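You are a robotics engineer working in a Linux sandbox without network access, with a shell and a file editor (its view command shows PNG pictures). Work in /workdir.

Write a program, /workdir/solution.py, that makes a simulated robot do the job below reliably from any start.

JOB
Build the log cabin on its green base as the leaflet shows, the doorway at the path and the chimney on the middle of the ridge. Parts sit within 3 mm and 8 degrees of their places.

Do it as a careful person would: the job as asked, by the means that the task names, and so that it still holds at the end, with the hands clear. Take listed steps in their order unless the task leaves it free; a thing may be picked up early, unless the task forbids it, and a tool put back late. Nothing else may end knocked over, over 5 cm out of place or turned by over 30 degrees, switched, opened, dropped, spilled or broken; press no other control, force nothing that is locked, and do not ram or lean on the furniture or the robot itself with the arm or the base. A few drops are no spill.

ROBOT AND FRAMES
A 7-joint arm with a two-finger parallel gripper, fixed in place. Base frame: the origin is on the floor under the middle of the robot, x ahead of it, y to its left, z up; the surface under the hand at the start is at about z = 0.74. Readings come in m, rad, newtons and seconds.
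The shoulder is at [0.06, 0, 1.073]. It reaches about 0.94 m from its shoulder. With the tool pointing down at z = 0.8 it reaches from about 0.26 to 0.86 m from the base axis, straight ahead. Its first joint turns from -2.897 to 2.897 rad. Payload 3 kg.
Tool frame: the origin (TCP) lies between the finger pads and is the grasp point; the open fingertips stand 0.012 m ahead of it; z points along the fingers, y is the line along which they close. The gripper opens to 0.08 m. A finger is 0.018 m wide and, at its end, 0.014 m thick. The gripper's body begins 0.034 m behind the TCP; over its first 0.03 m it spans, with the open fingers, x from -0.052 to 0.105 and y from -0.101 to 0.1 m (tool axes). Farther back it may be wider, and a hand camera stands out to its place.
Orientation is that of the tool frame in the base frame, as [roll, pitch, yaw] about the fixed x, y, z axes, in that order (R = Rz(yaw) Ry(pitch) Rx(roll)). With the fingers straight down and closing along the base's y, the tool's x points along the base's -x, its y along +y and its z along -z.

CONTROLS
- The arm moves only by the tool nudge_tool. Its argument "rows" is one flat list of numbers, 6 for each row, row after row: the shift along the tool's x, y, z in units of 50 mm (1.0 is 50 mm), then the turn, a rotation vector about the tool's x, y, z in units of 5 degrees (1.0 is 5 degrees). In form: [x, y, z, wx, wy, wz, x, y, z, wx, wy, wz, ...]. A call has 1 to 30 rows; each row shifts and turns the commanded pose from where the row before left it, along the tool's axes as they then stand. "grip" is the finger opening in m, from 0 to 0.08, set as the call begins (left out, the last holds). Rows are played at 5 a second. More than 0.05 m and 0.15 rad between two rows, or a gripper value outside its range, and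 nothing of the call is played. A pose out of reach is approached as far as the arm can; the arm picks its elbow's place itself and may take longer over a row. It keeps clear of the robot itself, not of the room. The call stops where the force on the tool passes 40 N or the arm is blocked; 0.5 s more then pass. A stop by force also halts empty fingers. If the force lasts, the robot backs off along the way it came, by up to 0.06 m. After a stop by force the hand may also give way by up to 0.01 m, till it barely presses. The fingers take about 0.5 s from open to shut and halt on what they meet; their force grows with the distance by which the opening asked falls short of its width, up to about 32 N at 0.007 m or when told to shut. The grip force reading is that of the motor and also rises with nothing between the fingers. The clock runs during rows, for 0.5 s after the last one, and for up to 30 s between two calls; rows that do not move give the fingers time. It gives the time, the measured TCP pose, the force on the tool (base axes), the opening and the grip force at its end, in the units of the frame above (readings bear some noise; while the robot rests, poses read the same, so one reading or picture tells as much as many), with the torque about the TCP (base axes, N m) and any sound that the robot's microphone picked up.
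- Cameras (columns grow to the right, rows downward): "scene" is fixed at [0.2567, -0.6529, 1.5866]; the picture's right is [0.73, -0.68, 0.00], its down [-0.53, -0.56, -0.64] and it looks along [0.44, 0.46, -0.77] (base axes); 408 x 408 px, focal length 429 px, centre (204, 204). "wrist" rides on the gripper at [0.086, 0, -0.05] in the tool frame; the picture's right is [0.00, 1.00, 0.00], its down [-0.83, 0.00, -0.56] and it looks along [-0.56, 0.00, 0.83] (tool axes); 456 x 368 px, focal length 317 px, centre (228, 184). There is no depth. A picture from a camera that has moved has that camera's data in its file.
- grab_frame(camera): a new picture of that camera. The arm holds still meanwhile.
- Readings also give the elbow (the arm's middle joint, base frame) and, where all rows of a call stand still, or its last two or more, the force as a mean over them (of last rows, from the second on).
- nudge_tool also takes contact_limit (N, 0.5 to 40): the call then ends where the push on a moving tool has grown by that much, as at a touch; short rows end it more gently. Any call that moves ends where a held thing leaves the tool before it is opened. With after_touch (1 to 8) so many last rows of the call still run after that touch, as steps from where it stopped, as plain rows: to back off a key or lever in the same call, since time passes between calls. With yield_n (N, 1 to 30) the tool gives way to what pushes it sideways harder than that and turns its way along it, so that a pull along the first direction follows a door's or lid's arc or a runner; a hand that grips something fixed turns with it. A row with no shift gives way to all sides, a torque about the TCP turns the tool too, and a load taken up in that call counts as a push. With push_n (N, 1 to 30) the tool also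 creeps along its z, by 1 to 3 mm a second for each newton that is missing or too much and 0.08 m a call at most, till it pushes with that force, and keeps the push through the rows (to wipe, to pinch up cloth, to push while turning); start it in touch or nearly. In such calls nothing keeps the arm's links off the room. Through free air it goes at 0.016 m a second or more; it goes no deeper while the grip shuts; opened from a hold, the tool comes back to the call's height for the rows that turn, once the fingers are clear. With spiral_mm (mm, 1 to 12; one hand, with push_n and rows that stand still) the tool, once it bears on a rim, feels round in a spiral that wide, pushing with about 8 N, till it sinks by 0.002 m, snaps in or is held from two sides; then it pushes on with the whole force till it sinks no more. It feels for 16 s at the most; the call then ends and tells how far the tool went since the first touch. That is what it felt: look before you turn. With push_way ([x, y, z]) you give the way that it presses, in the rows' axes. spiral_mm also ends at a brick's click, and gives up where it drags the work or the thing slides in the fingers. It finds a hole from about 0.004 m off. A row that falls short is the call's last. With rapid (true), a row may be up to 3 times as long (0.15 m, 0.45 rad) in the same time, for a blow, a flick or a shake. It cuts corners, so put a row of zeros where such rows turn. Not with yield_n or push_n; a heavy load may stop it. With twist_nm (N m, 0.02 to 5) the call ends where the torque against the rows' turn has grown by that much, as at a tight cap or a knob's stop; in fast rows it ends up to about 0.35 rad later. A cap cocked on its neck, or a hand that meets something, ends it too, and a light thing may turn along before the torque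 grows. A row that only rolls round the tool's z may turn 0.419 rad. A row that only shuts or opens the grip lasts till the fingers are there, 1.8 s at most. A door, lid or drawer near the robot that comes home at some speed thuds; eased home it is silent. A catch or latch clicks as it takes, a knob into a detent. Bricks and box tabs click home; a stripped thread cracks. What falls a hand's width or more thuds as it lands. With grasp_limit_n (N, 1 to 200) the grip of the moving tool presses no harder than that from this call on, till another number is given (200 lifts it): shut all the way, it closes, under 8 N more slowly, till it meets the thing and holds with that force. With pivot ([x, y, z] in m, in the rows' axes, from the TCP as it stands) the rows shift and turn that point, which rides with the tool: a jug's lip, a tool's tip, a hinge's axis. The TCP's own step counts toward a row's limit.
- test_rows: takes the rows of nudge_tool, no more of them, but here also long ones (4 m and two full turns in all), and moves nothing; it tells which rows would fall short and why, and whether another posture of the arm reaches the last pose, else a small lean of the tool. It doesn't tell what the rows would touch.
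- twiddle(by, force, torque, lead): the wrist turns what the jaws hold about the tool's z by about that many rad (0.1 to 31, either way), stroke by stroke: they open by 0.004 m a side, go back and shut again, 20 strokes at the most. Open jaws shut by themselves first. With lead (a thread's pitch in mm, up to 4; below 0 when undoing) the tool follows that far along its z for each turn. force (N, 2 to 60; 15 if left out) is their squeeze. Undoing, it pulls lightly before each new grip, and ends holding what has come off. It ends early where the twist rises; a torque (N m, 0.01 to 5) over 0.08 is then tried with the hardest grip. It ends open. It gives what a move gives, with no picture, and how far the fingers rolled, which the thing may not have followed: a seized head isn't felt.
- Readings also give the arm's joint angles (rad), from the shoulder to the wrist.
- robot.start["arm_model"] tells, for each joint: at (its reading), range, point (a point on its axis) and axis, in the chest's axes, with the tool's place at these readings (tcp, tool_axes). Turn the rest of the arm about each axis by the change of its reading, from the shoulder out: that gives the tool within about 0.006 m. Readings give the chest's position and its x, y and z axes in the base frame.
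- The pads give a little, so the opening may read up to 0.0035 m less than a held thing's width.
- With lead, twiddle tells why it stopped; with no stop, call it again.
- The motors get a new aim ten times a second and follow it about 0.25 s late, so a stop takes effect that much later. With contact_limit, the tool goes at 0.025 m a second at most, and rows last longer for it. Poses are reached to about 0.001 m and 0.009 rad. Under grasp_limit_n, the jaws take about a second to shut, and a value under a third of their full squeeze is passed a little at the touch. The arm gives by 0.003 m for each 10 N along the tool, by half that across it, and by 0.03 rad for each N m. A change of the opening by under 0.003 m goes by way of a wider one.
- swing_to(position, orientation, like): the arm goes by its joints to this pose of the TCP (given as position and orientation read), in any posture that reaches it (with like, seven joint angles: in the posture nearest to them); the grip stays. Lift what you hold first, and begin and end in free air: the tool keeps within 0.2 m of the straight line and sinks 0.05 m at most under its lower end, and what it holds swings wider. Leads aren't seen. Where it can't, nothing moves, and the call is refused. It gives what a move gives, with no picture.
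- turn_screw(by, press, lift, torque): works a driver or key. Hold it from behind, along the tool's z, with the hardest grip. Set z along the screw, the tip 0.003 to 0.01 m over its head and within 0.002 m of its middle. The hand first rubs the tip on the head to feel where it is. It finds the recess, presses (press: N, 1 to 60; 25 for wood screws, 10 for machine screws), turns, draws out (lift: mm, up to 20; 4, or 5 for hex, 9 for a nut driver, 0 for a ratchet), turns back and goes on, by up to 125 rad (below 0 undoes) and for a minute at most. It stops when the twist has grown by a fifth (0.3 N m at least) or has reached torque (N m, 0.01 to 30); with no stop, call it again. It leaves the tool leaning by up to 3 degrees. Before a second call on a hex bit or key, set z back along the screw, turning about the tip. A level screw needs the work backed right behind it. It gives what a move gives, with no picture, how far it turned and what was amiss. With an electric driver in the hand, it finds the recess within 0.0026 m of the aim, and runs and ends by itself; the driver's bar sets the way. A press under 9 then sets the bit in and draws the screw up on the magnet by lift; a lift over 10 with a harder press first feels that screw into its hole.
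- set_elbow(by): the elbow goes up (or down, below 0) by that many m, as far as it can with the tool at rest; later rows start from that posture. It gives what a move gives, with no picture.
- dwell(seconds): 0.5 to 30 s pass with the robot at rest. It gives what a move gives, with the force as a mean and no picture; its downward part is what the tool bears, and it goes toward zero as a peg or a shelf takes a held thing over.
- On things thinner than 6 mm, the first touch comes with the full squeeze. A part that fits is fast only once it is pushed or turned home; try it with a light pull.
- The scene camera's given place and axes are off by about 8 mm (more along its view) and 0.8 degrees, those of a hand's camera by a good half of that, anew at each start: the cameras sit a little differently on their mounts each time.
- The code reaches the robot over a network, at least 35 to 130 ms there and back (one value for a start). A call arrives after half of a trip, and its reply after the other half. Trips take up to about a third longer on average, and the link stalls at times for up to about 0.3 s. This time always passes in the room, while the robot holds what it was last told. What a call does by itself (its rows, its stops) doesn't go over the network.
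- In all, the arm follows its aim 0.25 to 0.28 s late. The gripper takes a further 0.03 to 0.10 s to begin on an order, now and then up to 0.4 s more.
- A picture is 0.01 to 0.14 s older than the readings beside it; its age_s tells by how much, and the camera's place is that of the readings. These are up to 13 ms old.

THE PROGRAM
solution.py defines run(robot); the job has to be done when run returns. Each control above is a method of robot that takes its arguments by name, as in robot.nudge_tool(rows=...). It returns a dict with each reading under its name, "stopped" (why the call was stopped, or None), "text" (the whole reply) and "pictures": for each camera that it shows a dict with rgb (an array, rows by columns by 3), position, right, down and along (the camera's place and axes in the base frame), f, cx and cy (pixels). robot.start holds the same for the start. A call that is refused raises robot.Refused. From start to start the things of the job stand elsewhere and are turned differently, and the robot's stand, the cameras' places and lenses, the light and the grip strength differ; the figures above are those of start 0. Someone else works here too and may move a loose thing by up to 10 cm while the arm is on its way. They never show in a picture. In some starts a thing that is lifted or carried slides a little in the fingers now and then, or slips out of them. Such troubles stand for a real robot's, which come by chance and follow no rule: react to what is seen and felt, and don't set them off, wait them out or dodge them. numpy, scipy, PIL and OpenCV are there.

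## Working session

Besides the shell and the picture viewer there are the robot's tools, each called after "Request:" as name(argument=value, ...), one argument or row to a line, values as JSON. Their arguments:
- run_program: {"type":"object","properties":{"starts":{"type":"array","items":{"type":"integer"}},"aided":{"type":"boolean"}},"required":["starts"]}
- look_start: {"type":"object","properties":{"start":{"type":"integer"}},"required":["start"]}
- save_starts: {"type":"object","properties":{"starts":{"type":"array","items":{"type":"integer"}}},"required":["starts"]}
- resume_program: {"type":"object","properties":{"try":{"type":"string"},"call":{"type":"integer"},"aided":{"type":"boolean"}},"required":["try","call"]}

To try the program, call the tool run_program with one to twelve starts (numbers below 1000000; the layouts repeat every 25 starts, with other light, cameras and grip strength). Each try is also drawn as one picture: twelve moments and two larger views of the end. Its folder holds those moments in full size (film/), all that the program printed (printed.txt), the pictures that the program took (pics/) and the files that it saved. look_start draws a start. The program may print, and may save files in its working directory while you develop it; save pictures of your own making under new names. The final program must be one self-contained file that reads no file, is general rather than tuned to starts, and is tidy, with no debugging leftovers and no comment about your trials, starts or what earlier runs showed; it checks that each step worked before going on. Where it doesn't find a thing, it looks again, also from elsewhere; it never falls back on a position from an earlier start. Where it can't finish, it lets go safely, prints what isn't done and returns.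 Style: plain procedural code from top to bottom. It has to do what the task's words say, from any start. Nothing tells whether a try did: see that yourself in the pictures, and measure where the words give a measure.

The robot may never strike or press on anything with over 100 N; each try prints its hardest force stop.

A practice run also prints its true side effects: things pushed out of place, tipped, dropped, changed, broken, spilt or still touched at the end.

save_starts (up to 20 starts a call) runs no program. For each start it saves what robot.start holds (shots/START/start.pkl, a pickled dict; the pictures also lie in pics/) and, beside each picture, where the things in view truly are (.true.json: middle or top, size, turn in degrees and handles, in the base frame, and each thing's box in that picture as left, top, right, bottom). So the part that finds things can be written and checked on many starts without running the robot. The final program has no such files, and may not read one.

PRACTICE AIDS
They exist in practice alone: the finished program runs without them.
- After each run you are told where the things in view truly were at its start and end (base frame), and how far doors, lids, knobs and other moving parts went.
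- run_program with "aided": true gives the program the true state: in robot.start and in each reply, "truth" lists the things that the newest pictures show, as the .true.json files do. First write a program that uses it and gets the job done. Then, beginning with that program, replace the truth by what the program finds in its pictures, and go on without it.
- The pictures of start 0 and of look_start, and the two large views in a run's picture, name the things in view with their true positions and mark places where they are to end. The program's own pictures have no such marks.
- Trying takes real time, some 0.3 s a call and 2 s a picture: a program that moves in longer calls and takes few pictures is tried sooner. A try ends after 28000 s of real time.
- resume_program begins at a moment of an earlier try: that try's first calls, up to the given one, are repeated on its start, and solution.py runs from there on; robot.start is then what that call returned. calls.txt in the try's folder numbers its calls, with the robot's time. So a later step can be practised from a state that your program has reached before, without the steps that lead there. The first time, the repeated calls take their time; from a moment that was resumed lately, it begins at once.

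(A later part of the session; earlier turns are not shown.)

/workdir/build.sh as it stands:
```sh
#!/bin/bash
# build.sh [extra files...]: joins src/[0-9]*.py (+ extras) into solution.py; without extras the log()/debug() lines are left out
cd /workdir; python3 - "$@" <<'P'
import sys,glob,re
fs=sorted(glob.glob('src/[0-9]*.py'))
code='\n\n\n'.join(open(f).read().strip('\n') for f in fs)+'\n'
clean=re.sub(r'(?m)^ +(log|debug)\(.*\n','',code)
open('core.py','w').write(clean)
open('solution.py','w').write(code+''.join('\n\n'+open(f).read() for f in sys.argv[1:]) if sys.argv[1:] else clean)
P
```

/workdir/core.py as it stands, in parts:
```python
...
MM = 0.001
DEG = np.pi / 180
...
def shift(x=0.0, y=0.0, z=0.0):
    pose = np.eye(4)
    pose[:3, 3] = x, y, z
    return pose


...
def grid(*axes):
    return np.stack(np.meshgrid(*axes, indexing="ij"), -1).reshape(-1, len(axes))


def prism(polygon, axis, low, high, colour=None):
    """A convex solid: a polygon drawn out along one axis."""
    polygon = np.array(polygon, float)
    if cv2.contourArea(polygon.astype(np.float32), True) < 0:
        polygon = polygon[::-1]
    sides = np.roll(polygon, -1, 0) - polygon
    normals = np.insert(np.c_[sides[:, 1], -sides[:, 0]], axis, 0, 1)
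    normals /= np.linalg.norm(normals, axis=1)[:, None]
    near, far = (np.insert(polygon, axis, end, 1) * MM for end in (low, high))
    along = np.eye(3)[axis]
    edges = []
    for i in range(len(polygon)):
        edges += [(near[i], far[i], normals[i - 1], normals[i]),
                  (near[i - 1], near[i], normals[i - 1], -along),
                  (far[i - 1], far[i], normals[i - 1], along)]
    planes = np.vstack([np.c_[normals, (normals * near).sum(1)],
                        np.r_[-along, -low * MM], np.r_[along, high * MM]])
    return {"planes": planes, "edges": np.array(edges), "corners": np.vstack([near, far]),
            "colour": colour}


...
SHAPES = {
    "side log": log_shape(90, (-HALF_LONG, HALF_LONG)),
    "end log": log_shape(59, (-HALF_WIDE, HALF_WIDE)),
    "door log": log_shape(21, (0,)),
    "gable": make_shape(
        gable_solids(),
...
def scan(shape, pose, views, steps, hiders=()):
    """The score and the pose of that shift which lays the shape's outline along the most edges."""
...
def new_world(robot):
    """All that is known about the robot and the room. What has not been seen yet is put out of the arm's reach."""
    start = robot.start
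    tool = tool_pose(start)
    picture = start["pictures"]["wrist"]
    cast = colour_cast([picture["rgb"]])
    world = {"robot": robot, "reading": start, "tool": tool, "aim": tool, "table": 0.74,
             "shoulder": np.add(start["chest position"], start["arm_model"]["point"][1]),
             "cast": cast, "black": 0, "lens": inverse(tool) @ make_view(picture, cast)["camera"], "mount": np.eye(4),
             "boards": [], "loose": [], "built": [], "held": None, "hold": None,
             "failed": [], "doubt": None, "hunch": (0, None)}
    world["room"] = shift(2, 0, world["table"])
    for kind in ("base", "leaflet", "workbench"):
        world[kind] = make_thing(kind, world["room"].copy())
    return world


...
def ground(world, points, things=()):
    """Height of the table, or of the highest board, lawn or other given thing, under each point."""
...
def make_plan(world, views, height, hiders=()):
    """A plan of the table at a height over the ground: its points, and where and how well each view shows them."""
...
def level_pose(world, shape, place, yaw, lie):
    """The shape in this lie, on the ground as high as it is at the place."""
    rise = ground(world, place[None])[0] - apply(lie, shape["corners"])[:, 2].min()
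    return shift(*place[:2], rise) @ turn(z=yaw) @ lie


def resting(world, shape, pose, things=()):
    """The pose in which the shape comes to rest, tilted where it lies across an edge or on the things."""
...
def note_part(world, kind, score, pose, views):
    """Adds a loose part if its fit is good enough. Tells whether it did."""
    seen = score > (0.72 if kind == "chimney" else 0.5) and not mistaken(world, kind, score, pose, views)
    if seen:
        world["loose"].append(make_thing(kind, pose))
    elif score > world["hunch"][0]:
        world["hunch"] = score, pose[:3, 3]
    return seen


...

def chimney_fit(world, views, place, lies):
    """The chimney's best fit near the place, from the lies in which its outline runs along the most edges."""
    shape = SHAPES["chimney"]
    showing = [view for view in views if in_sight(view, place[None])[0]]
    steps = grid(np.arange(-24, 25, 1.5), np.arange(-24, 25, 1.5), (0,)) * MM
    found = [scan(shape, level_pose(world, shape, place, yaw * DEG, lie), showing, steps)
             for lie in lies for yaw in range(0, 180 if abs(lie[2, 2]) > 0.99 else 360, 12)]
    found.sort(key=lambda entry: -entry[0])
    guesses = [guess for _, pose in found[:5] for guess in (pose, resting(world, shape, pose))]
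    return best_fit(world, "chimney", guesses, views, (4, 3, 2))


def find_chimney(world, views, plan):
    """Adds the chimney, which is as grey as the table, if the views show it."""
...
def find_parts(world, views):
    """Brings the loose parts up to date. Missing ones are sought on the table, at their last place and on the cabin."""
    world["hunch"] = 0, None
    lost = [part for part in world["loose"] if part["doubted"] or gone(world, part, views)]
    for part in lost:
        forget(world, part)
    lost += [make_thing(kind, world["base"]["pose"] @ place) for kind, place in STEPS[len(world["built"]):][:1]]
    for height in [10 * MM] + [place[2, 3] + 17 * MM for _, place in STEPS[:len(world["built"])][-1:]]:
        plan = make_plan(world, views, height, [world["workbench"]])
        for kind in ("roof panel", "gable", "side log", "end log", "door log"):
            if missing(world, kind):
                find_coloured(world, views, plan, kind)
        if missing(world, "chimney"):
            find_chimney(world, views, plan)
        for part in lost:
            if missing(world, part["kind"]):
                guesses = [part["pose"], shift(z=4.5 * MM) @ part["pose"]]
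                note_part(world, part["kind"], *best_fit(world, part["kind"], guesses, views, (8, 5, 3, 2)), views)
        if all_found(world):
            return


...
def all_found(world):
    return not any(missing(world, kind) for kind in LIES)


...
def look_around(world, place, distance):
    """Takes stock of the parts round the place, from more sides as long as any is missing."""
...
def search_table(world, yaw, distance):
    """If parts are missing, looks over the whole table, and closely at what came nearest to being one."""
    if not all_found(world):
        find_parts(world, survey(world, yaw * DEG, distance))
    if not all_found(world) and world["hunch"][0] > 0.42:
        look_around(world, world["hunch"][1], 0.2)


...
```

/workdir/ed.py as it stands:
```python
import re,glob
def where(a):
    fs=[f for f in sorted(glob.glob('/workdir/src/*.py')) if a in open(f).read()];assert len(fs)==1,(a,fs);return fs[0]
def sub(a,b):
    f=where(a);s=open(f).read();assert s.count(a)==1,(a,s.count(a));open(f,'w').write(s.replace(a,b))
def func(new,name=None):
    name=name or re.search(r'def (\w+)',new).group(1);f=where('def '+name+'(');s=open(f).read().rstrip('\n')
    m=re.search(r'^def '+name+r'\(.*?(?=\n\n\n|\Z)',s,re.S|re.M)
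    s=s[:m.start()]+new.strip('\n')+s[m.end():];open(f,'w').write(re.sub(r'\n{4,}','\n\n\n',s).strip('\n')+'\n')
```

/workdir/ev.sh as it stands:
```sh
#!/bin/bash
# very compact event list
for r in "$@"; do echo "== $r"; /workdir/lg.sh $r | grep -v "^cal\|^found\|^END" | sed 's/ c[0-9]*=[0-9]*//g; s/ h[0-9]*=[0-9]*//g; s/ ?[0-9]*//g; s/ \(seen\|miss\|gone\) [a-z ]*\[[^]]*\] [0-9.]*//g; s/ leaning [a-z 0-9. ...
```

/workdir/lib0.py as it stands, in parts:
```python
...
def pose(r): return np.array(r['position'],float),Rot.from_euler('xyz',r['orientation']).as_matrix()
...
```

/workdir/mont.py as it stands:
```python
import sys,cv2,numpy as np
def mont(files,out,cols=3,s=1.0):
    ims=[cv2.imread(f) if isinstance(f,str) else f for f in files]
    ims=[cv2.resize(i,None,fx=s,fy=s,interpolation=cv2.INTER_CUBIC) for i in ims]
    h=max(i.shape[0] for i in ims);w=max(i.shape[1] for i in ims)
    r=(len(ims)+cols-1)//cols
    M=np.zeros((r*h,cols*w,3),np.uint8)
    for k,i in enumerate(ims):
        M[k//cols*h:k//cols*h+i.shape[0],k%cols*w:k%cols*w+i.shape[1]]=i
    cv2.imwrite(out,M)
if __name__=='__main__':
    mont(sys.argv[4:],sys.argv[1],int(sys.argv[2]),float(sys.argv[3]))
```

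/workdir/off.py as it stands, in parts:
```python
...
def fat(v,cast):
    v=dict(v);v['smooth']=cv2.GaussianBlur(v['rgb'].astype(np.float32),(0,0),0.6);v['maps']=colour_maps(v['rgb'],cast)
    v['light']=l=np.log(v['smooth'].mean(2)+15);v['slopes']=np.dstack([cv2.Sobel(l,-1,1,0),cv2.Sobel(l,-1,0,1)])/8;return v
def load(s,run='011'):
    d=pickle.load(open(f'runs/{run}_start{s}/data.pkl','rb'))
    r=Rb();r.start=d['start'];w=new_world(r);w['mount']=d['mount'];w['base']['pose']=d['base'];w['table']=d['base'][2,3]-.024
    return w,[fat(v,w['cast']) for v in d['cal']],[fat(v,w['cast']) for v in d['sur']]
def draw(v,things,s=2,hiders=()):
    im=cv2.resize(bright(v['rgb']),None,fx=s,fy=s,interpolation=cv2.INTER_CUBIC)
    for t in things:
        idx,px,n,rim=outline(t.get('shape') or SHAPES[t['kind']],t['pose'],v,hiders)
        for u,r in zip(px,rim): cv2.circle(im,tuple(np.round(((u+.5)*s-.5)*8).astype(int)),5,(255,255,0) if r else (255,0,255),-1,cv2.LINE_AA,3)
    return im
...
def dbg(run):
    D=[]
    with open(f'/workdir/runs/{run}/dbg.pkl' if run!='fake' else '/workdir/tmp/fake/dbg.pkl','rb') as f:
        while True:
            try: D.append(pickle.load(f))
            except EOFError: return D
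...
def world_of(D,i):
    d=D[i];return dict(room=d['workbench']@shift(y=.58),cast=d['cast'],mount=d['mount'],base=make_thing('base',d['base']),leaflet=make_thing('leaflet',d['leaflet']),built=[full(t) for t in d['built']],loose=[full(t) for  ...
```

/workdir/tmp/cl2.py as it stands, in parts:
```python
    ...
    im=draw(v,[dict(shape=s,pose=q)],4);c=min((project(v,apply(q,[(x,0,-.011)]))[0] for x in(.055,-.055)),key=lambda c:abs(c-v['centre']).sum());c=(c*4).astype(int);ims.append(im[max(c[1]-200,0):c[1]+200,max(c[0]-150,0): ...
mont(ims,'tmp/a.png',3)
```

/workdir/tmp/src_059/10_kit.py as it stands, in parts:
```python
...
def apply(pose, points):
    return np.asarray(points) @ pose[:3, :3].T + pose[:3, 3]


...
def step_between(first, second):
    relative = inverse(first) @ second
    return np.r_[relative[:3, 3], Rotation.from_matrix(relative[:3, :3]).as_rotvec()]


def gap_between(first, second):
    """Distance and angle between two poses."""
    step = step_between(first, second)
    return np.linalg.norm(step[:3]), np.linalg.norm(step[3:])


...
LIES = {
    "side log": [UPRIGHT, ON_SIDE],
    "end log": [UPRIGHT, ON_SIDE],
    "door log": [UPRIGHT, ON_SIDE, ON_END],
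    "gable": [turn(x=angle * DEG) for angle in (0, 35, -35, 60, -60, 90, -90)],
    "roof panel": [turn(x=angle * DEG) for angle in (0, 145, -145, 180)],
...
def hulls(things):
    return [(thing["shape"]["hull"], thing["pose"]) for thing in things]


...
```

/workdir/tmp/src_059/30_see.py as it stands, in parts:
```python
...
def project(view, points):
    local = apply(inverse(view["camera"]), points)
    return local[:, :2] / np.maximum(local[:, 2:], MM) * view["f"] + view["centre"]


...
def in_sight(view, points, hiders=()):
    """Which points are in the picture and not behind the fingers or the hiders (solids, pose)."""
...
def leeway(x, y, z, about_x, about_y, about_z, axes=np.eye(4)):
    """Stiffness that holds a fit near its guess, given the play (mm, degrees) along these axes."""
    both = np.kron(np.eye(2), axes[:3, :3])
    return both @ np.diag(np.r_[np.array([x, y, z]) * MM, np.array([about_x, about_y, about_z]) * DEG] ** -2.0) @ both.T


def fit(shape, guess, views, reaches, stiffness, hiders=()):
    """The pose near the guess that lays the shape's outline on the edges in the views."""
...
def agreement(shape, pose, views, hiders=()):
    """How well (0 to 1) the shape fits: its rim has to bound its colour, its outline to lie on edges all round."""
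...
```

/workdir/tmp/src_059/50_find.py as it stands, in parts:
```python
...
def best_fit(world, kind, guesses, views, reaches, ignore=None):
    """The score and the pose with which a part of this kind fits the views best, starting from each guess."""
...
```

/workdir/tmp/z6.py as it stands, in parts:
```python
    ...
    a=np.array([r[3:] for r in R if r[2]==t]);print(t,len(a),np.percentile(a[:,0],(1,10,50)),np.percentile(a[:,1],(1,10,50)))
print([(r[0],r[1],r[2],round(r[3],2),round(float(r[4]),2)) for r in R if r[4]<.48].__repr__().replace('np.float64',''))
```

```bash
cd /workdir; for s in 296 297 298 299 300 302 304 307 309 310 313 316; do grep -h '^END' runs/060_start$s/log.txt | sed 's/side[^|]*| //g' | cut -c1-220; done; grep -h '^cal' runs/060*/log.txt | awk 'NF==2' | tr '\n' ' '; N=900 ./ev.sh 060_start299 060_start304 060_start302 060_start309 060_start316
```

```text
END 946.2 gabl 0.66 [0.3 -0. 0.2] 0.5 | gabl 0.59 [-0.1 0.1 0.2] 0.5 | roof 0.74 [0.6 -0.1 0.3] 0.4 | roof 0.71 [1. 0.7 0.3] 1.1 | chim 0.52 [0.3 0.6 0.5] 0.7
END 916.1 gabl 0.58 [-0.3 -0.5 0.4] 0.7 | gabl 0.47 [1.5 0.1 -0.2] 0.6 | roof 0.58 [0.8 0.3 0.4] 1.1 | roof 0.66 [0.6 0.7 -0.] 1.1 | chim 0.59 [-0.5 -0.6 0.2] 1.3
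END 825.7 gabl 0.74 [-0.7 0.3 0.1] 0.2 | gabl 0.70 [-0.1 -0. -0.1] 0.4 | roof 0.79 [0.7 -0.7 -0.2] 0.3 | roof 0.77 [0.3 -0.1 0.3] 0.3 | chim 0.63 [-0.8 -0.3 -0.1] 0.2
END 1218.3 gabl 0.68 [-0. 0.5 0.6] 0.6 | gabl 0.64 [-0.8 -0.1 0.3] 0.3 | roof 0.74 [-0.1 -0.9 -0.3] 0.3 | roof 0.75 [1. 0. 0.3] 0.3 | chim 0.81 [0.2 1.6 0.5] 2.4
END 1007.1 gabl 0.69 [1.3 -0.6 -0.1] 0.7 | gabl 0.64 [1.1 0.1 -0.1] 0.8 | roof 0.74 [-0.1 1. 0.5] 0.3 | roof 0.69 [0.5 1.5 -0.6] 0.7 | chim 0.69 [0.8 1.2 -0.1] 0.8
END 1234.3 gabl 0.65 [0.3 -0.3 -0.1] 1.0 | gabl 0.65 [-0.5 -0.3 -0.3] 0.4 | roof 0.63 [0.3 -0.3 -0.1] 0.4 | roof 0.70 [1. 0. -0.] 0.6 | chim 0.68 [-0.7 0.1 -0.2] 0.6
END 1751.6 gabl 0.62 [-0.1 0.9 -0.] 0.4 | gabl 0.48 [-0.7 0.7 -0.1] 1.0 | roof 0.71 [-0.6 -0.3 -0.3] 0.5 | roof 0.73 [-0.7 -0.1 0.2] 0.7 | chim 0.58 [-0.1 0.6 -0.] 1.4
END 920.6 gabl 0.61 [0.8 -0.4 -0.5] 0.7 | gabl 0.60 [0.9 -0.2 -0.7] 0.4 | roof 0.71 [0.3 1. 0.3] 0.2 | roof 0.69 [0.3 0.9 -0.6] 0.4 | chim 0.51 [0. 0.5 -0.2] 0.6
END 1211.4 gabl 0.58 [-1.4 0.5 0.] 0.2 | gabl 0.63 [-0.5 0.4 -0.3] 0.4 | roof 0.68 [-0.3 -1. -0.5] 0.3 | roof 0.74 [0.2 -0.7 0.5] 0.7 | chim 0.37 [-0.6 -0.3 -0.1] 0.7
END 1027.7 gabl 0.61 [0.4 0.5 -0.1] 0.4 | gabl 0.58 [0.5 1.2 -0.3] 0.2 | roof 0.71 [-0.1 0.3 0.1] 0.7 | roof 0.75 [0.5 0.5 -0.2] 0.2 | chim 0.57 [-1.1 -0.2 -0.1] 1.2
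END 961.9 gabl 0.70 [0.5 -0.8 -0.] 0.6 | gabl 0.72 [-0.4 -0.6 -0.3] 0.4 | roof 0.74 [-0.2 -0.1 0.1] 0.4 | roof 0.74 [-0. 0.2 -0.] 0.5 | chim 0.77 [-0.1 -0. 0.] 0.5
END 1299.1 gabl 0.72 [0.1 -0.4 0.2] 0.6 | gabl 0.69 [0.8 0.2 0.1] 0.7 | roof 0.79 [-0.2 0.2 0.3] 0.4 | roof 0.77 [0.5 0.8 -0.2] 0.5 | chim 0.75 [-0.3 0.7 0.2] 0.4
cal [0.83] cal [0.79] cal [0.83] cal [0.83] cal [0.83] cal [0.75] cal [0.78] cal [0.81] cal [0.81] cal [0.81] cal [0.81] cal [0.86] == 060_start299
2e t167 (469,236):   DROPPED 184.1 [571.8 458.8 866.4] 0.0001;11e t516 (545,323) up-0.0,1.0*: aside S-0.2;11e t573 (513,178) up1.0,-0.0*: unwound [0.1 -0.4 0.7 2.3 0.3 1.2 -0.1] aside S-0.5;13s t722 (377,818)*: aside(7/20) S0.5;15g t833 (750,427)*: aside(2/8) S0.2;15g t874 (497,164):   DROPPED 891.9 [513.6 249. 936.9] 0.0003;15g t919 (584,194) up0.0,1.0*: aside S0.1;15g t960 (607,217) up-0.0,0.9*: stroke [-0.14 0.21 -0.04] [0.0, -0.4, 0.5];17r t1067 (901,196)*:(2/1) stroke [-0.5 -0.3 1.3] [0.0, -0.3, 4.0];17r t1109 (824,146): FORCE 1123.2 stopped in row 1: the force on the tool passed its limit at 40 N (the readings are from after the stop); the command;

== 060_start304
6d t306 (704,88)*: aside S0.7;17r t751 (704,-559)*: stroke [0.8 1.9 -4.] [3.5, -1.7, 3.5];17r t1193 (655,-569)*: stroke [1.5 -2.1 -0.1] [-1.2, -0.4, 5.7];17r t1423 (674,-570)*: stroke [-2.4 0.8 -3.4] [1.0, 1.2, 3.9];17r t1490 (577,-586)*: stroke [1. 1.7 -0.3] [2.2, 1.6, 4.3];17r t1555 (460,-585)*: stroke [-1. -2.3 -0.3] [-1.2, -3.2, 3.9];17r t1611 (420,-552):   DROPPED 1631.8 [396.2 -541.8 947.5] 0.0;

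== 060_start302
1d t136 (575,156): blocked [-3.3 0.9 -50.1 0.2 0.2 -0.5] [0.7, -0.6, 1.0];3s t214 (643,310):   DROPPED 229.4 [642.3 290.9 819.7] 0.0002;6d t348 (458,142) up-0.0,1.0*: aside S0.4;15g t723 (789,-183) up0.0,0.8*: stroke [-9. 55. -22.6] [-1.3, 2.2, 3.6];15g t753 (777,-204) up-0.0,1.0*: stroke [-0.31 -0.67 -0.09] [-0.5, 0.2, 4.2];15g t784 (808,-243) up0.0,1.0*: aside S0.6;15g t826 (484,-224) up-0.0,0.9*: stroke [1.9 1.5 0.5] [1.0, 0.7, 0.7];17r t929 (710,-462)*: aside(1/6) S0.5;17r t970 (601,-268):   DROPPED 989.4 [619.8 -118.1 960.8] 0.0;17r t1003 (643,-235)*: aside S0.8;17r t1052 (490,-224) up-0.0,0.7*: aside   DROPPED 1072.8 [575.1 -254.3 850.8] 0.0;18c t1139 (462,-428) up0.0,1.0*: aside(3/12) S-1.6;

== 060_start309
7e t300 (475,-257): blocked [0.8 -1.1 -4.3 -0.1 0.4 0.1] [0.1, -0.7, -0.6] stopped in row 9: the force on the tool;12s t495 (637,207): blocked [-0.1 1.2 -50.6 0. -0.1 -0.2] [0.5, 1.4, 0.1];15g t616 (789,-423):   DROPPED 636.0 [682.3 -224.9 939.2] 0.0001;15g t647 (679,-263) up-0.0,1.0*: stroke [-2.4 0.4 0.] [1.7, 0.1, 3.1];15g t688 (559,-342) up0.0,1.0*: stroke [0.6 1.2 -9.] [1.0, -0.5, 3.3];15g t726 (460,-381) up-0.0,1.0*: aside(3/8)   DROPPED 749.6 [465.9 -387.7 815.8] 0.0003;15g t775 (459,-365) up0.0,1.0*: aside(1/7) S0.6;15g t814 (538,-387) up0.0,0.9*: stroke [0.36 0.41 0.32] [-0.3, 0.0, -0.3];17r t913 (693,-594)*:(7/3);17r t952 (698,-601)*:(8/3) stroke [2.5 -2.2 -1.] [0.9, -0.4, 4.2];17r t1016 (579,-604)*: stroke [-0.7 -2.2 -0.5] [0.4, -0.8, 4.3];17r t1083 (471,-578)*: aside(1/7)(6/5) S-0.4;

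== 060_start316
9s t399 (647,313):   DROPPED 415.9 [663.9 237.6 888.5] 0.0;13s t561 (836,404) up0.0,1.0*: stroke [9.9 -2.4 -14.1] [-2.5, -1.1, 3.3] stopped in row 21: the force on the tool changed by as much;13s t609 (822,428) up0.0,1.0*: stroke [2.4 2.3 -10.1] [0.4, 0.2, -0.5];13s t651 (787,479) up-0.0,1.0*: stroke [0.4 -2.1 0.2] [-0.1, -0.8, 3.3];13s t690 (676,501) up0.0,1.0*: aside DROPPED 710.4 [461.4 340.1 791.9] 0.0003;13s t724 (430,379) up0.0,1.0*: aside S0.5 unwound [-0.6 -0.4 0.5 2.3 0.2 1.2 -0.2];13s t787 (430,374) up1.0,-0.0*: aside S7.4;16r t920 (693,-309): S0.7(2/0) WRONG [14, 16];14r t971 (708,49) up0.0,-0.5*: aside S-0.2;14g t1018 (776,11)*: aside S0.5;18c t1209 (489,-393) up0.0,1.0*: aside S-1.3;
```

```bash
cd /workdir && grep -v '^~' runs/060_start304/log.txt | grep -A90 '^17 roof panel t 751' | grep -v 'search$' | cut -c1-150 | head -64; echo; grep -v '^~' runs/060_start299/log.txt | grep -A12 '^17 roof panel t 1109' | cut -c1-250
```

```text
17 roof panel t 751.0 from [704.3 -559.5 756.2] [-0. 0.28 0.96] stroke [-120. -20. 0.] [0.45 -0.36 -0.82]
   77 close [-0.9 1.1 -0. -0.8 -0.1 -0.2] 0.83
   stroke [0.8 1.9 -4.] [3.5, -1.7, 3.5] 
   gone chimney [503.6 -398.7 769.8] 0.05
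   seen roof panel [655.7 -569.3 753.9] 0.83
   miss chimney [474.2 -380.1 768.7] 0.54
   miss chimney [476.2 -382. 767.2] 0.46
   miss chimney [727.1 -525.6 770.4] 0.51
   miss chimney [475.5 -379.9 767.9] 0.43
   miss chimney [816.1 113.3 760.5] 0.43
   miss chimney [814.2 -48.2 761.8] 0.4
17 roof panel t 1193.5 from [655.7 -569.3 753.9] [-0. -0.12 0.99] stroke [20. -0. 0.] [0.26 -0.22 -0.94]
   90 close [1.8 -1. 0.1 -0.7 -0.1 0.] 0.84
   stroke [1.5 -2.1 -0.1] [-1.2, -0.4, 5.7] 
   seen roof panel [674.6 -570.6 753.7] 0.81
   miss chimney [475.7 -380.9 770.3] 0.72
   miss chimney [822.2 110.2 753.5] 0.4
   seen chimney [475.7 -380.8 770.] 0.75
17 roof panel t 1423.6 from [674.6 -570.6 753.7] [-0. -0.12 0.99] stroke [-120. -20. 0.] [0.2 -0.28 -0.94]
   97 close [1.2 -0.7 0.6 -0.7 -0.1 0.] 0.81
   stroke [-2.4 0.8 -3.4] [1.0, 1.2, 3.9] 
   seen roof panel [577.8 -586.6 751.7] 0.84
17 roof panel t 1490.2 from [577.8 -586.6 751.7] [-0. 0. 1.] stroke [-120. 0. 0.] [0. 0. -1.]
   100 close [0.9 -0.7 0.1 -0.1 -0.2 0.] 0.83
   stroke [1. 1.7 -0.3] [2.2, 1.6, 4.3] 
   seen roof panel [460.9 -585.3 751.9] 0.86
17 roof panel t 1555.1 from [460.9 -585.3 751.9] [-0. 0. 1.] stroke [-40. 40. 0.] [0. 0. -1.]
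   103 close [0.6 -0.6 -0. -0.1 -0.2 -0.] 0.81
   stroke [-1. -2.3 -0.3] [-1.2, -3.2, 3.9] 
   seen roof panel [420.7 -552.3 752.1] 0.83
17 roof panel t 1611.6 from [420.7 -552.3 752.1] [-0. -0. 1.] grasp [-28. 0. 12.] [0. 0. -1.] 33 [-0. 0.51 0.86] True
   106 close [-0.6 0.3 -0.6 -0. 0.1 0.1] 0.92
   107 close [0.4 -0.3 0.4 -0.1 -0. 0.] 0.93
   SHORT [-0.8 0.4 -0.2 1.8 0.1 0.9 -1.] [401.6 -537.8 923.2] stopped in row 8: the held thing left th
   DROPPED 1631.8 [396.2 -541.8 947.5] 0.0
   gone chimney [475.7 -380.8 770.] 0.77
   seen roof panel [390.4 -548.1 751.6] 0.81
   seen chimney [476.4 -378.8 770.3] 0.76
   110 check [-0.3 -1.5 -0. 0.8 0.1 1.2] 0.9
   111 check [-0.6 -1. -0.2 0.8 -0.1 0.4] 0.83
17 roof panel t 1657.3 from [390.4 -548.1 751.6] [-0. 0.01 1.] grasp [-28. 0. 12.] [0. 0. -1.] 33 [-0. 0.51 0.86] True
   112 close [-0.4 0.1 0.2 0.1 0.2 0.] 0.89
   113 close [0.2 -0.5 0.1 0.3 -0. 0.] 0.94
   114 hold [0.3 0.1 -0.5 0. 0.4 0.] 0.92
   seat [-0.15 -0.16 -0.04 -0.11 0.17 -0.19] [-0.3, 0.5, 0.3] 0.0124 es on the row's line, as far along as the tool got
   115 check [-0.7 -0.3 0.6 -0.2 0.3 0.2] 0.82
18 chimney t 1702.6 from [476.4 -378.8 770.3] [0.01 -0. 1.] grasp [0. 0. 17.] [0. 0. -1.] 47 [-0. 0. 1.] True
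   116 close [0.4 -0.2 -0.2 0.4 -0.4 -0.3] 0.9
   117 close [0. 0.3 0.2 0.7 -0. -0.3] 0.83
   118 hold [0.4 -1. 1.3 -0.1 -0. 0.] 0.86
   seat [0.5 0.1 1.3 -0. -0.1 0.3] [0.7, -0.3, 0.3] 0.0258 es on the row's line, as far along as the tool got
   119 check [0.2 1.2 0.2 0. -0.2 0.1] 0.81
END 1751.6 side 0.28 [0.6 -2.8 -0.3] 0.3 | side 0.28 [-1.2 -1.5 -0.1] 1.1 | gabl 0.62 [-0.1 0.9 -0.] 0.4 | gabl 0.48 [-0.7 0.7 -0.1] 1.0 | roof 0.71 [

17 roof panel t 1109.8 from [824.2 146.2 757.5] [0.08 0.06 1.] grasp [-28. 0. 12.] [0. 0. -1.] 33 [-0. 0.51 0.86] True
   117 close [-0.2 -0. -0.1 1.2 -0.5 -0.] 0.92
   118 close [0.1 -0. 0. -0.1 0.1 0.1] 0.91
   FORCE 1123.2 stopped in row 1: the force on the tool passed its limit at 40 N (the readings are from after the stop); the commanded pose is now the measured one [0.4, 0.4, 0.1] [824.1 117.9 766.1]
   width 0.0159 [0.4, 0.4, 0.1] [-1.2 0.8] [-0.82 0.81]
   119 search
   120 search
   seen roof panel [825. 146.1 757.4] 0.9
17 roof panel t 1134.3 from [825. 146.1 757.4] [0.08 0.05 1.] grasp [-26.4 0. 14.4] [-0.17 0. -0.98] 33 [-0. 0.51 0.86] True
   121 close [-0.4 -0.2 -0.8 -0.2 -0.2 -0.3] 0.86
   122 close [-0.2 -0.1 0.4 1.1 -0. 0.2] 0.89
   123 hold [-0.6 0.1 -1.2 -0. 0.8 -0.2] 0.79
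   seat [0.31 -0.42 -0.52 0.07 -0.05 -0.04] [-0.4, -0.3, 0.5] 0.0121 es on the row's line, as far along as the tool got
```

```bash
cd /workdir && grep -A70 '^17 roof panel t 751' runs/060_start304/log.txt | grep -v 'SHORT\|elbow' | cut -c1-110 | head -60; python3 - <<'E'
from off import *
D=dbg('060_start304')
print([(i,D[i]['tag'],round(D[i]['clock'])) for i in range(77,97)])
w=world_of(D,97);ch=[t for t in w['loose'] if t['kind']=='chimney'][0]
ims=[]
for i in range(78,90):
    v=fat(D[i]['view'],D[i]['cast'])
    if in_sight(v,ch['pose'][None,:3,3])[0]:
        sc=best_fit(w,'chimney',[ch['pose']],[v],(4,3,2),ch)[0]
        u=project(v,ch['pose'][None,:3,3])[0].astype(int)
        im=np.pad(draw(v,[ch],3),((150,150),(150,150),(0,0)))[u[1]*3:u[1]*3+300,u[0]*3:u[0]*3+300].copy()
        cv2.putText(im,f'{i} {sc:.2f}',(3,14),0,.5,(255,255,255),1);ims.append(im)
mont(ims,'tmp/a.png',4,1)
E
```

```text
17 roof panel t 751.0 from [704.3 -559.5 756.2] [-0. 0.28 0.96] stroke [-120. -20. 0.] [0.45 -0.36 -0.82]
   77 close [-0.9 1.1 -0. -0.8 -0.1 -0.2] 0.83
   stroke [0.8 1.9 -4.] [3.5, -1.7, 3.5] 
   78 search
   79 search
   gone chimney [503.6 -398.7 769.8] 0.05
   seen roof panel [655.7 -569.3 753.9] 0.83
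~   miss chimney [463.8 -510.8 752.7] 0.04
~   miss chimney [738.5 -414.6 770.7] 0.0
~   miss chimney [726.8 -517.6 761.3] 0.3
~   miss chimney [441.3 -409.8 761.9] 0.16
~   miss chimney [629. -593.3 761.5] 0.15
~   miss chimney [502.7 -396.7 774.3] 0.05
~   miss chimney [631.6 -594.4 762.4] 0.15
~   miss chimney [471.9 -476.1 761.9] 0.01
~   miss chimney [464.7 -537.7 761.8] 0.14
~   miss chimney [660.6 -522.6 770.6] 0.0
~   miss chimney [563.8 -589.7 761.9] 0.17
~   miss chimney [502.7 -396.7 774.3] 0.05
   80 search
~   gone roof panel [655.7 -569.3 753.9] 0.82
~   miss chimney [455.2 -356.2 761.9] 0.0
~   miss chimney [466.6 -518.8 759.8] 0.06
~   miss chimney [362.9 -476.3 761.9] 0.0
~   miss chimney [727.5 -517.6 760.3] 0.27
~   miss chimney [740.3 -406. 770.8] 0.08
~   miss chimney [637. -590.8 753.2] 0.13
~   miss chimney [484. -447. 763.9] 0.01
~   miss chimney [423.1 -508. 761.9] 0.04
~   miss chimney [523.9 -561.7 754.8] 0.08
   81 search
~   gone roof panel [655.7 -569.3 753.9] 0.82
   miss chimney [474.2 -380.1 768.7] 0.54
~   miss chimney [464.6 -507.5 751.5] 0.08
~   miss chimney [739.9 -408.8 770.7] 0.08
~   miss chimney [727.4 -516.6 760.9] 0.24
~   miss chimney [493.7 -384.8 770.2] 0.15
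~   miss chimney [438. -624.8 761.9] 0.03
~   gone roof panel [655.7 -569.3 753.9] 0.76
   miss chimney [476.2 -382. 767.2] 0.46
~   miss chimney [482.2 -176.7 780.2] 0.25
~   miss chimney [456. -516.7 761.7] 0.11
~   miss chimney [595.7 -184.7 755.] 0.19
~   miss chimney [698. 17. 749.] 0.26
   miss chimney [727.1 -525.6 770.4] 0.51
~   miss chimney [495.5 -392.5 760.5] 0.16
~   miss chimney [247.5 204.5 761.9] 0.06
~   miss chimney [242.8 -227.7 754.9] 0.12
~   miss chimney [248.3 -427.1 755.] 0.06
~   miss chimney [452. -375.6 761.9] 0.17
~   miss chimney [242.8 4.6 755.] 0.12
   82 search
[(77, 'close', 765), (78, 'search', 792), (79, 'search', 796), (80, 'search', 830), (81, 'search', 869), (82, 'search', 970), (83, 'search', 976), (84, 'search', 996), (85, 'search', 1028), (86, 'search', 1124), (87, 'search', 1129), (88, 'search', 1155), (89, 'search', 1194), (90, 'close', 1229), (91, 'search', 1242), (92, 'search', 1248), (93, 'search', 1281), (94, 'search', 1319), (95, 'search', 1418), (96, 'search', 1424)]
```

View /workdir/tmp/a.png

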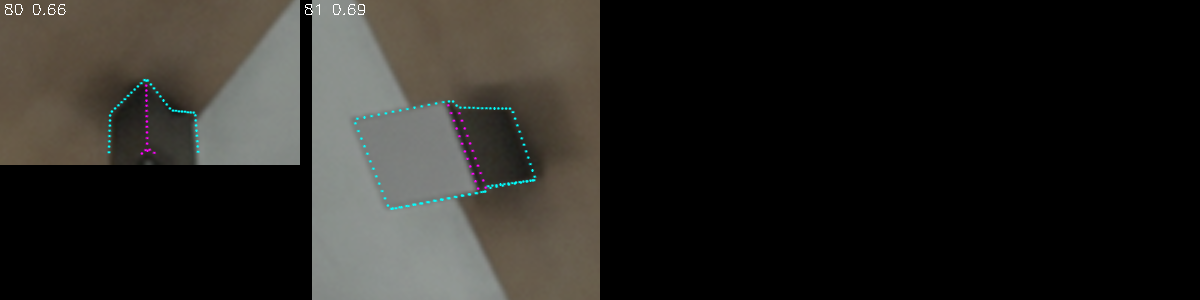

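```bash
cd /workdir && cat > tmp/chim.py <<'E'
import sys;sys.path.insert(0,'/workdir')
from off import *
import core
out={}
def test(name,w,vs):
    ch=[t for t in w['loose'] if t['kind']=='chimney']
    w['loose']=[t for t in w['loose'] if t['kind']!='chimney'];w['hunches']=[]
    rec=[];orig=core.note_part
    def np_(w,k,s,p,v): rec.append((round(s,2),(p[:3,3]/MM).round(1).tolist()));return orig(w,k,s,p,v)
    core.note_part=np_;t=time.time()
    find_chimney(w,vs,make_plan(w,vs,10*MM,[w['workbench']]));core.note_part=orig
    print(name,max(rec),len(rec),'second',sorted(rec)[-2][0] if len(rec)>1 else '',round(time.time()-t),flush=True)
D=dbg('060_start304')
for idx in ((78,79,80),(78,79,80,81),(91,92,93),(91,92,93,94),(95,96)):
    test(idx,world_of(D,idx[-1]),[fat(D[i]['view'],D[i]['cast']) for i in idx])
for r in sorted(glob.glob('/workdir/runs/060_start*'))+sorted(glob.glob('/workdir/runs/059_start*')):
    with open(r+'/dbg.pkl','rb') as f: D=[pickle.load(f)]
    test(r[14:],world_of(D,0),[fat(v,D[0]['cast']) for v in D[0]['view'][:10]])
E
python3 tmp/chim.py > tmp/chim_old.txt &
sleep 15
python3 - <<'E'
from ed import *
func('''def chimney_fit(world, views, place, lies):
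    """The chimney's best fit near the place, from the lies in which its outline runs along the most edges."""
    shape = SHAPES["chimney"]
    showing = [view for view in views if in_sight(view, place[None])[0]]
    steps = grid(np.arange(-24, 25, 1.5), np.arange(-24, 25, 1.5), (0,)) * MM
    rises = np.unique(np.round(ground(world, place + steps / 2) - ground(world, place[None]), 3))
    found = [scan(shape, shift(z=rise) @ level_pose(world, shape, place, yaw * DEG, lie), showing, steps)
             for rise, lie in product(rises, lies) for yaw in range(0, 180 if abs(lie[2, 2]) > 0.99 else 360, 12)]
    found.sort(key=lambda entry: -entry[0])
    guesses = [guess for _, pose in found[:5 * len(rises)] for guess in (pose, resting(world, shape, pose))]
    return best_fit(world, "chimney", guesses, views, (4, 3, 2))
''')
sub('''    elif score > world["hunch"][0]:
        world["hunch"] = score, pose[:3, 3]
''','''    elif score > 0.42:
        world["hunches"].append((score, pose[:3, 3]))
''')
sub('''    world["hunch"] = 0, None
''','''    world["hunches"] = []
''')
sub('''    if not all_found(world) and world["hunch"][0] > 0.42:
        look_around(world, world["hunch"][1], 0.2)
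''','''    for _, place in sorted(world["hunches"], key=lambda entry: -entry[0])[:3]:
        if not all_found(world):
            look_around(world, place, 0.2)
''')
sub('"hunch": (0, None)}','"hunches": []}')
E
sed -i 's/hunch=(0,None)/hunch=(0,None),hunches=[]/' off.py
./build.sh x_dbg.py; python3 tmp/chim.py > tmp/chim_new.txt; wait; paste -d'|' tmp/chim_old.txt <(cut -d' ' -f2- tmp/chim_new.txt) | sed 's/np.float64//g;s/np.float32//g'
```

```text
Still running in the background as job /tmp/bash_jobs.1000/93eac8b7e9b8 (pid 4348).
```

```bash
cat /tmp/bash_jobs.1000/93eac8b7e9b8/stdout /tmp/bash_jobs.1000/93eac8b7e9b8/stderr | sed 's/second//g'
```

```text
(78, 79, 80) ((0.27), [727.5, -517.6, 760.3]) 6  0.13 45|79, 80) ((0.27), [727.5, -517.6, 760.3]) 6  0.13 67
(78, 79, 80, 81) ((0.54), [474.2, -380.1, 768.7]) 4  0.24 93|79, 80, 81) ((0.54), [474.2, -380.1, 768.7]) 4  0.24 103
(91, 92, 93) ((0.31), [731.6, -515.7, 754.6]) 4  0.12 43|92, 93) ((0.31), [731.6, -515.7, 754.6]) 4  0.12 49
(91, 92, 93, 94) ((0.33), [732.0, -514.6, 753.5]) 6  0.3 94|92, 93, 94) ((0.33), [732.0, -514.6, 753.5]) 6  0.3 97
(95, 96) ((0.75), [475.7, -380.8, 770.0]) 1   40|96) ((0.75), [475.7, -380.8, 770.0]) 1   37
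060_start296 ((0.77), [426.0, -438.6, 762.1]) 1   9|((0.77), [426.0, -438.6, 762.1]) 1   5
060_start297 ((0.81), [400.4, -436.2, 762.0]) 1   6|((0.81), [400.4, -436.2, 762.0]) 1   7
060_start298 ((0.82), [563.4, -537.3, 770.4]) 2  0.31 32|((0.82), [563.4, -537.3, 770.4]) 2  0.31 30
060_start299 ((0.74), [670.7, 170.9, 767.5]) 1   39|((0.74), [670.7, 170.9, 767.5]) 1   44
060_start300 ((0.83), [489.4, -470.7, 762.3]) 1   13|((0.83), [489.4, -470.7, 762.3]) 1   12
060_start302 ((0.86), [462.9, -428.9, 755.2]) 1   15|((0.86), [462.9, -428.9, 755.2]) 1   15
060_start304 ((0.8), [503.6, -398.7, 769.8]) 1   17|((0.8), [503.6, -398.7, 769.8]) 1   12
060_start307 ((0.86), [455.1, -475.9, 756.5]) 1   17|((0.86), [455.1, -475.9, 756.5]) 1   17
060_start309 ((0.81), [415.9, -252.7, 762.2]) 1   7|((0.81), [415.9, -252.7, 762.2]) 1   4
060_start310 ((0.85), [652.5, 196.1, 770.8]) 1   14|((0.85), [652.5, 196.1, 770.8]) 1   18
060_start313 ((0.83), [563.7, 133.8, 763.0]) 1   13|((0.83), [563.7, 133.8, 763.0]) 1   14
060_start316 ((0.87), [489.3, -393.5, 755.3]) 1   13|((0.87), [489.3, -393.5, 755.3]) 1   11
059_start255 ((0.85), [485.7, -515.1, 754.8]) 1   12|((0.85), [485.7, -515.1, 754.8]) 1   14
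059_start276 ((0.85), [493.0, -392.8, 762.0]) 1   12|((0.85), [493.0, -392.8, 762.0]) 1   13
059_start278 ((0.78), [464.3, -300.5, 760.0]) 1   13|((0.78), [464.3, -300.5, 760.0]) 1   10
059_start281 ((0.83), [537.9, -328.9, 771.3]) 1   14|((0.83), [537.9, -328.9, 771.3]) 1   28
059_start283 ((0.82), [448.8, -451.2, 762.2]) 1   10|((0.82), [448.8, -451.2, 762.2]) 1   19
059_start287 ((0.84), [711.2, -54.0, 762.5]) 1   13|((0.84), [711.2, -54.0, 762.5]) 1   12
059_start289 ((0.86), [520.8, -447.7, 755.7]) 1   11|((0.86), [520.8, -447.7, 755.7]) 1   15
059_start290 ((0.86), [420.5, -270.5, 761.8]) 1   14|((0.86), [420.5, -270.5, 761.8]) 1   20
059_start292 ((0.75), [680.0, 188.8, 770.9]) 1   15|((0.75), [680.0, 188.8, 770.9]) 1   10
059_start293 ((0.83), [783.3, 25.9, 764.4]) 1   43|((0.83), [783.3, 25.9, 764.4]) 1   17
059_start295 ((0.84), [493.5, -414.6, 762.3]) 1   16|((0.84), [493.5, -414.6, 762.3]) 1   6
059_start86 ((0.85), [558.4, -333.7, 770.9]) 1   12|((0.85), [558.4, -333.7, 770.9]) 1   5
```

```bash
cd /workdir && python3 - <<'E'
from off import *
D=dbg('060_start304')
true=D[116]['part']['pose'];print(true.round(3))
w=world_of(D,81);w['loose']=[t for t in w['loose'] if t['kind']!='chimney']
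vs=[fat(D[i]['view'],D[i]['cast']) for i in (78,79,80,81)]
print([in_sight(v,true[None,:3,3])[0] for v in vs],[in_sight(v,apply(true,SHAPES['chimney']['samples'][::9,0])).mean().round(2) for v in vs])
sc,p=best_fit(w,'chimney',[true],vs,(4,3,2));print(sc,step_between(true,p)/U)
sc,p=chimney_fit(w,vs,true[:3,3],LIES['chimney']);print(sc,p.round(3))
print(ground(w,true[None,:3,3]+np.array([[0,0,0],[-.01,0,0],[.01,0,0]])))
ims=[]
for v in vs+[fat(D[i]['view'],D[i]['cast']) for i in (95,96)]:
    u=np.clip(project(v,true[None,:3,3])[0].astype(int),0,(455,367))
    for q in (true,):
        ims.append(np.pad(draw(v,[dict(kind='chimney',pose=q)],3),((150,150),(150,150),(0,0)))[u[1]*3:u[1]*3+300,u[0]*3:u[0]*3+300].copy())
mont(ims,'tmp/a.png',6,0.8)
E
```

```text
[[-0.26  0.97 -0.01  0.48]
 [-0.97 -0.26  0.   -0.38]
 [-0.    0.01  1.    0.77]
 [ 0.    0.    0.    1.  ]]
[np.False_, np.False_, np.False_, np.True_] [np.float64(0.0), np.float64(0.2), np.float64(0.44), np.float64(1.0)]
0.6910547510758215 [ 1.48  0.08  1.88 -0.39  0.51 -0.23]
0.6835135794194479 [[ 0.26 -0.97  0.    0.48]
 [ 0.97  0.26 -0.01 -0.38]
 [ 0.01  0.01  1.    0.77]
 [ 0.    0.    0.    1.  ]]
[0.74 0.74 0.75]
```

View /workdir/tmp/a.png

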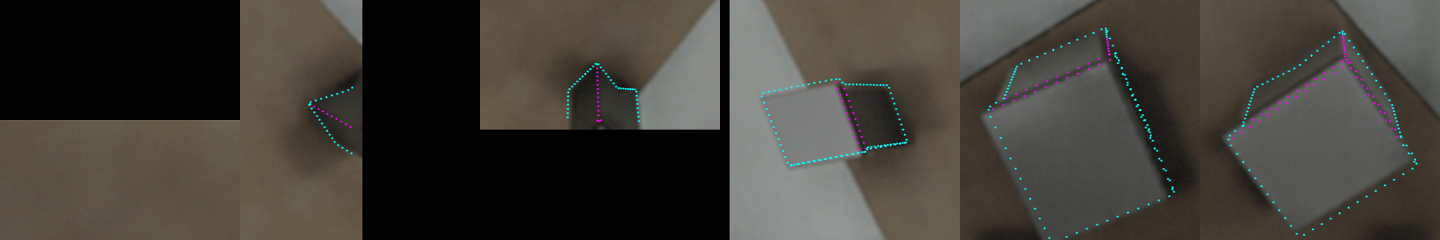

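```bash
cd /workdir && python3 - <<'E'
from off import *
D=dbg('060_start304')
w=world_of(D,77)
ims=[]
for v in [D[0]['view'][7],D[0]['view'][8]]+[D[i]['view'] for i in (77,78,80,81)]:
    ims.append(draw(fat(v,D[0]['cast']),w['boards']+w['loose'],1))
mont(ims,'tmp/a.png',3,1)
E
```

```text
(no output)
```

View /workdir/tmp/a.png

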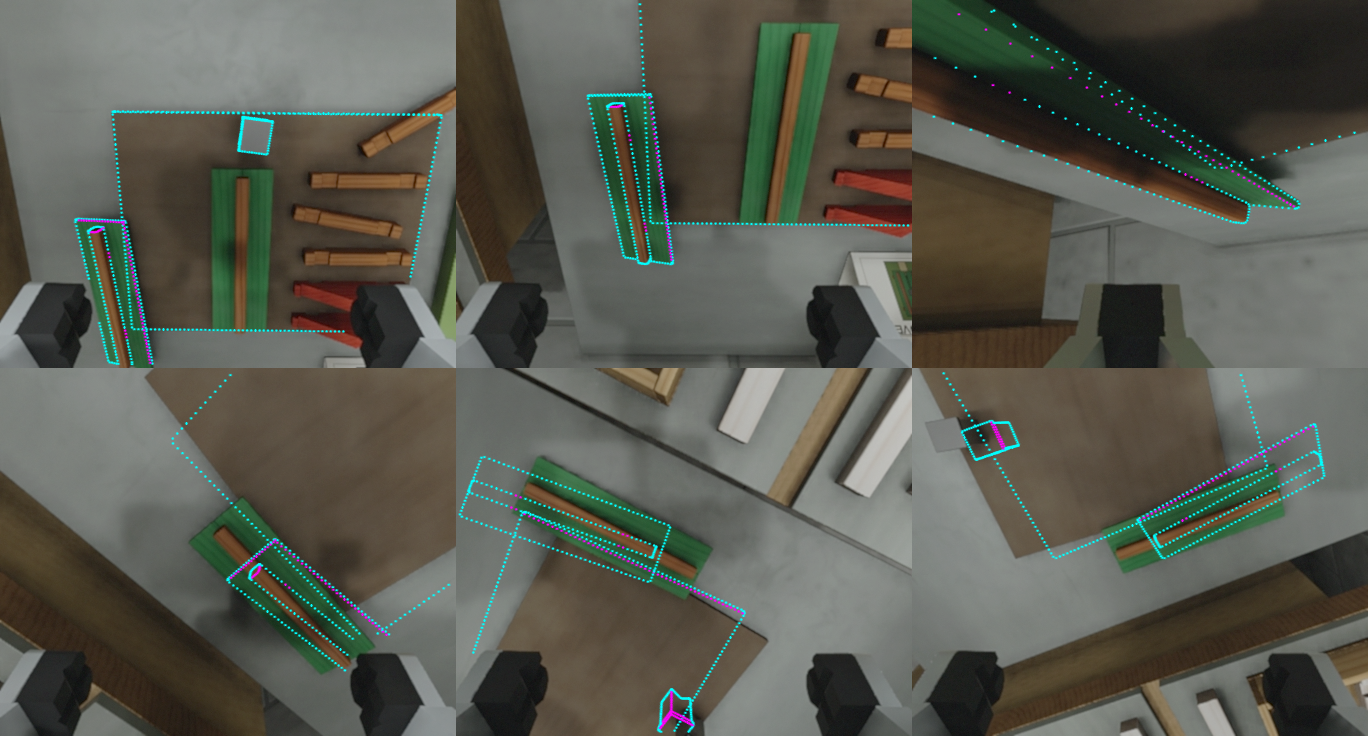

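```bash
cd /workdir && python3 - <<'E'
from ed import *
func('''def chimney_fit(world, views, place, lies):
    """The chimney's best fit near the place, from the lies in which its outline runs along the most edges."""
    shape = SHAPES["chimney"]
    showing = [view for view in views if in_sight(view, place[None])[0]]
    steps = grid(np.arange(-24, 25, 1.5), np.arange(-24, 25, 1.5), (0,)) * MM
    found = [scan(shape, level_pose(world, shape, place, yaw * DEG, lie), showing, steps)
             for lie in lies for yaw in range(0, 180 if abs(lie[2, 2]) > 0.99 else 360, 12)]
    found.sort(key=lambda entry: -entry[0])
    guesses = [guess for _, pose in found[:5] for guess in (pose, resting(world, shape, pose))]
    return best_fit(world, "chimney", guesses, views, (4, 3, 2))
''')
E
./build.sh x_dbg.py
cat > tmp/brd.py <<'E'
import sys;sys.path.insert(0,'/workdir')
from off import *
runs=sorted(glob.glob('/workdir/runs/05[4789]_start*')+glob.glob('/workdir/runs/060_start*'))[int(sys.argv[1])::2]
for r in runs:
    r=r[14:];D=dbg(r);out=[]
    idx=[i for i in range(2,len(D)) if D[i]['tag']==D[i-1]['tag']=='search'!=D[i-2]['tag']]
    for i in idx[-5:]:
        w=world_of(D,i);vs=[fat(D[k]['view'],D[k]['cast']) for k in (i-1,i)]
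        hid=hulls([w['base'],w['leaflet']]+w['built'])
        for b in w['boards']:
            p=fit(b['shape'],b['pose'],vs,(45,30,18,10,5,3,2),leeway(30,30,.001,.0001,.0001,10),hid)
            a0,a1=(agreement(b['shape'],q,vs,hid) for q in (b['pose'],p));d,an=gap_between(b['pose'],p)
            if d>6*MM: out.append('%d:%.0fmm %.0fd %.2f>%.2f'%(i,d/MM,an/DEG,a0,a1))
    if out: print(r,' | '.join(out),flush=True)
E
(timeout 500 python3 tmp/brd.py 0 > tmp/b0.txt & timeout 500 python3 tmp/brd.py 1 > tmp/b1.txt; wait); sort tmp/b0.txt tmp/b1.txt | cut -c1-230
```

```text
054_start229 76:28mm 2d 0.00>0.20 | 81:16mm 4d 0.00>0.68 | 88:18mm 4d 0.01>0.69
054_start232 87:15mm 0d 0.36>0.55
054_start234 114:8mm 0d 0.47>0.73
057_start247 72:15mm 0d 0.11>0.47
058_start254 72:28mm 2d 0.01>0.20 | 77:9mm 4d 0.01>0.73 | 84:18mm 4d 0.00>0.69
058_start255 196:7mm 1d 0.31>0.80 | 204:8mm 1d 0.15>0.64 | 218:7mm 1d 0.29>0.84
058_start260 82:39mm 0d 0.33>0.41
059_start287 121:18mm 0d 0.51>0.41
060_start296 83:8mm 4d 0.34>0.26 | 86:10mm 4d 0.35>0.25
060_start302 116:25mm 9d 0.35>0.18
060_start304 92:30mm 3d 0.00>0.35 | 99:25mm 6d 0.06>0.79 | 102:26mm 6d 0.03>0.84 | 105:25mm 7d 0.05>0.80 | 109:25mm 7d 0.07>0.82
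060_start307 85:16mm 0d 0.45>0.64
060_start309 111:7mm 0d 0.51>0.70
060_start310 85:20mm 1d 0.23>0.45
```

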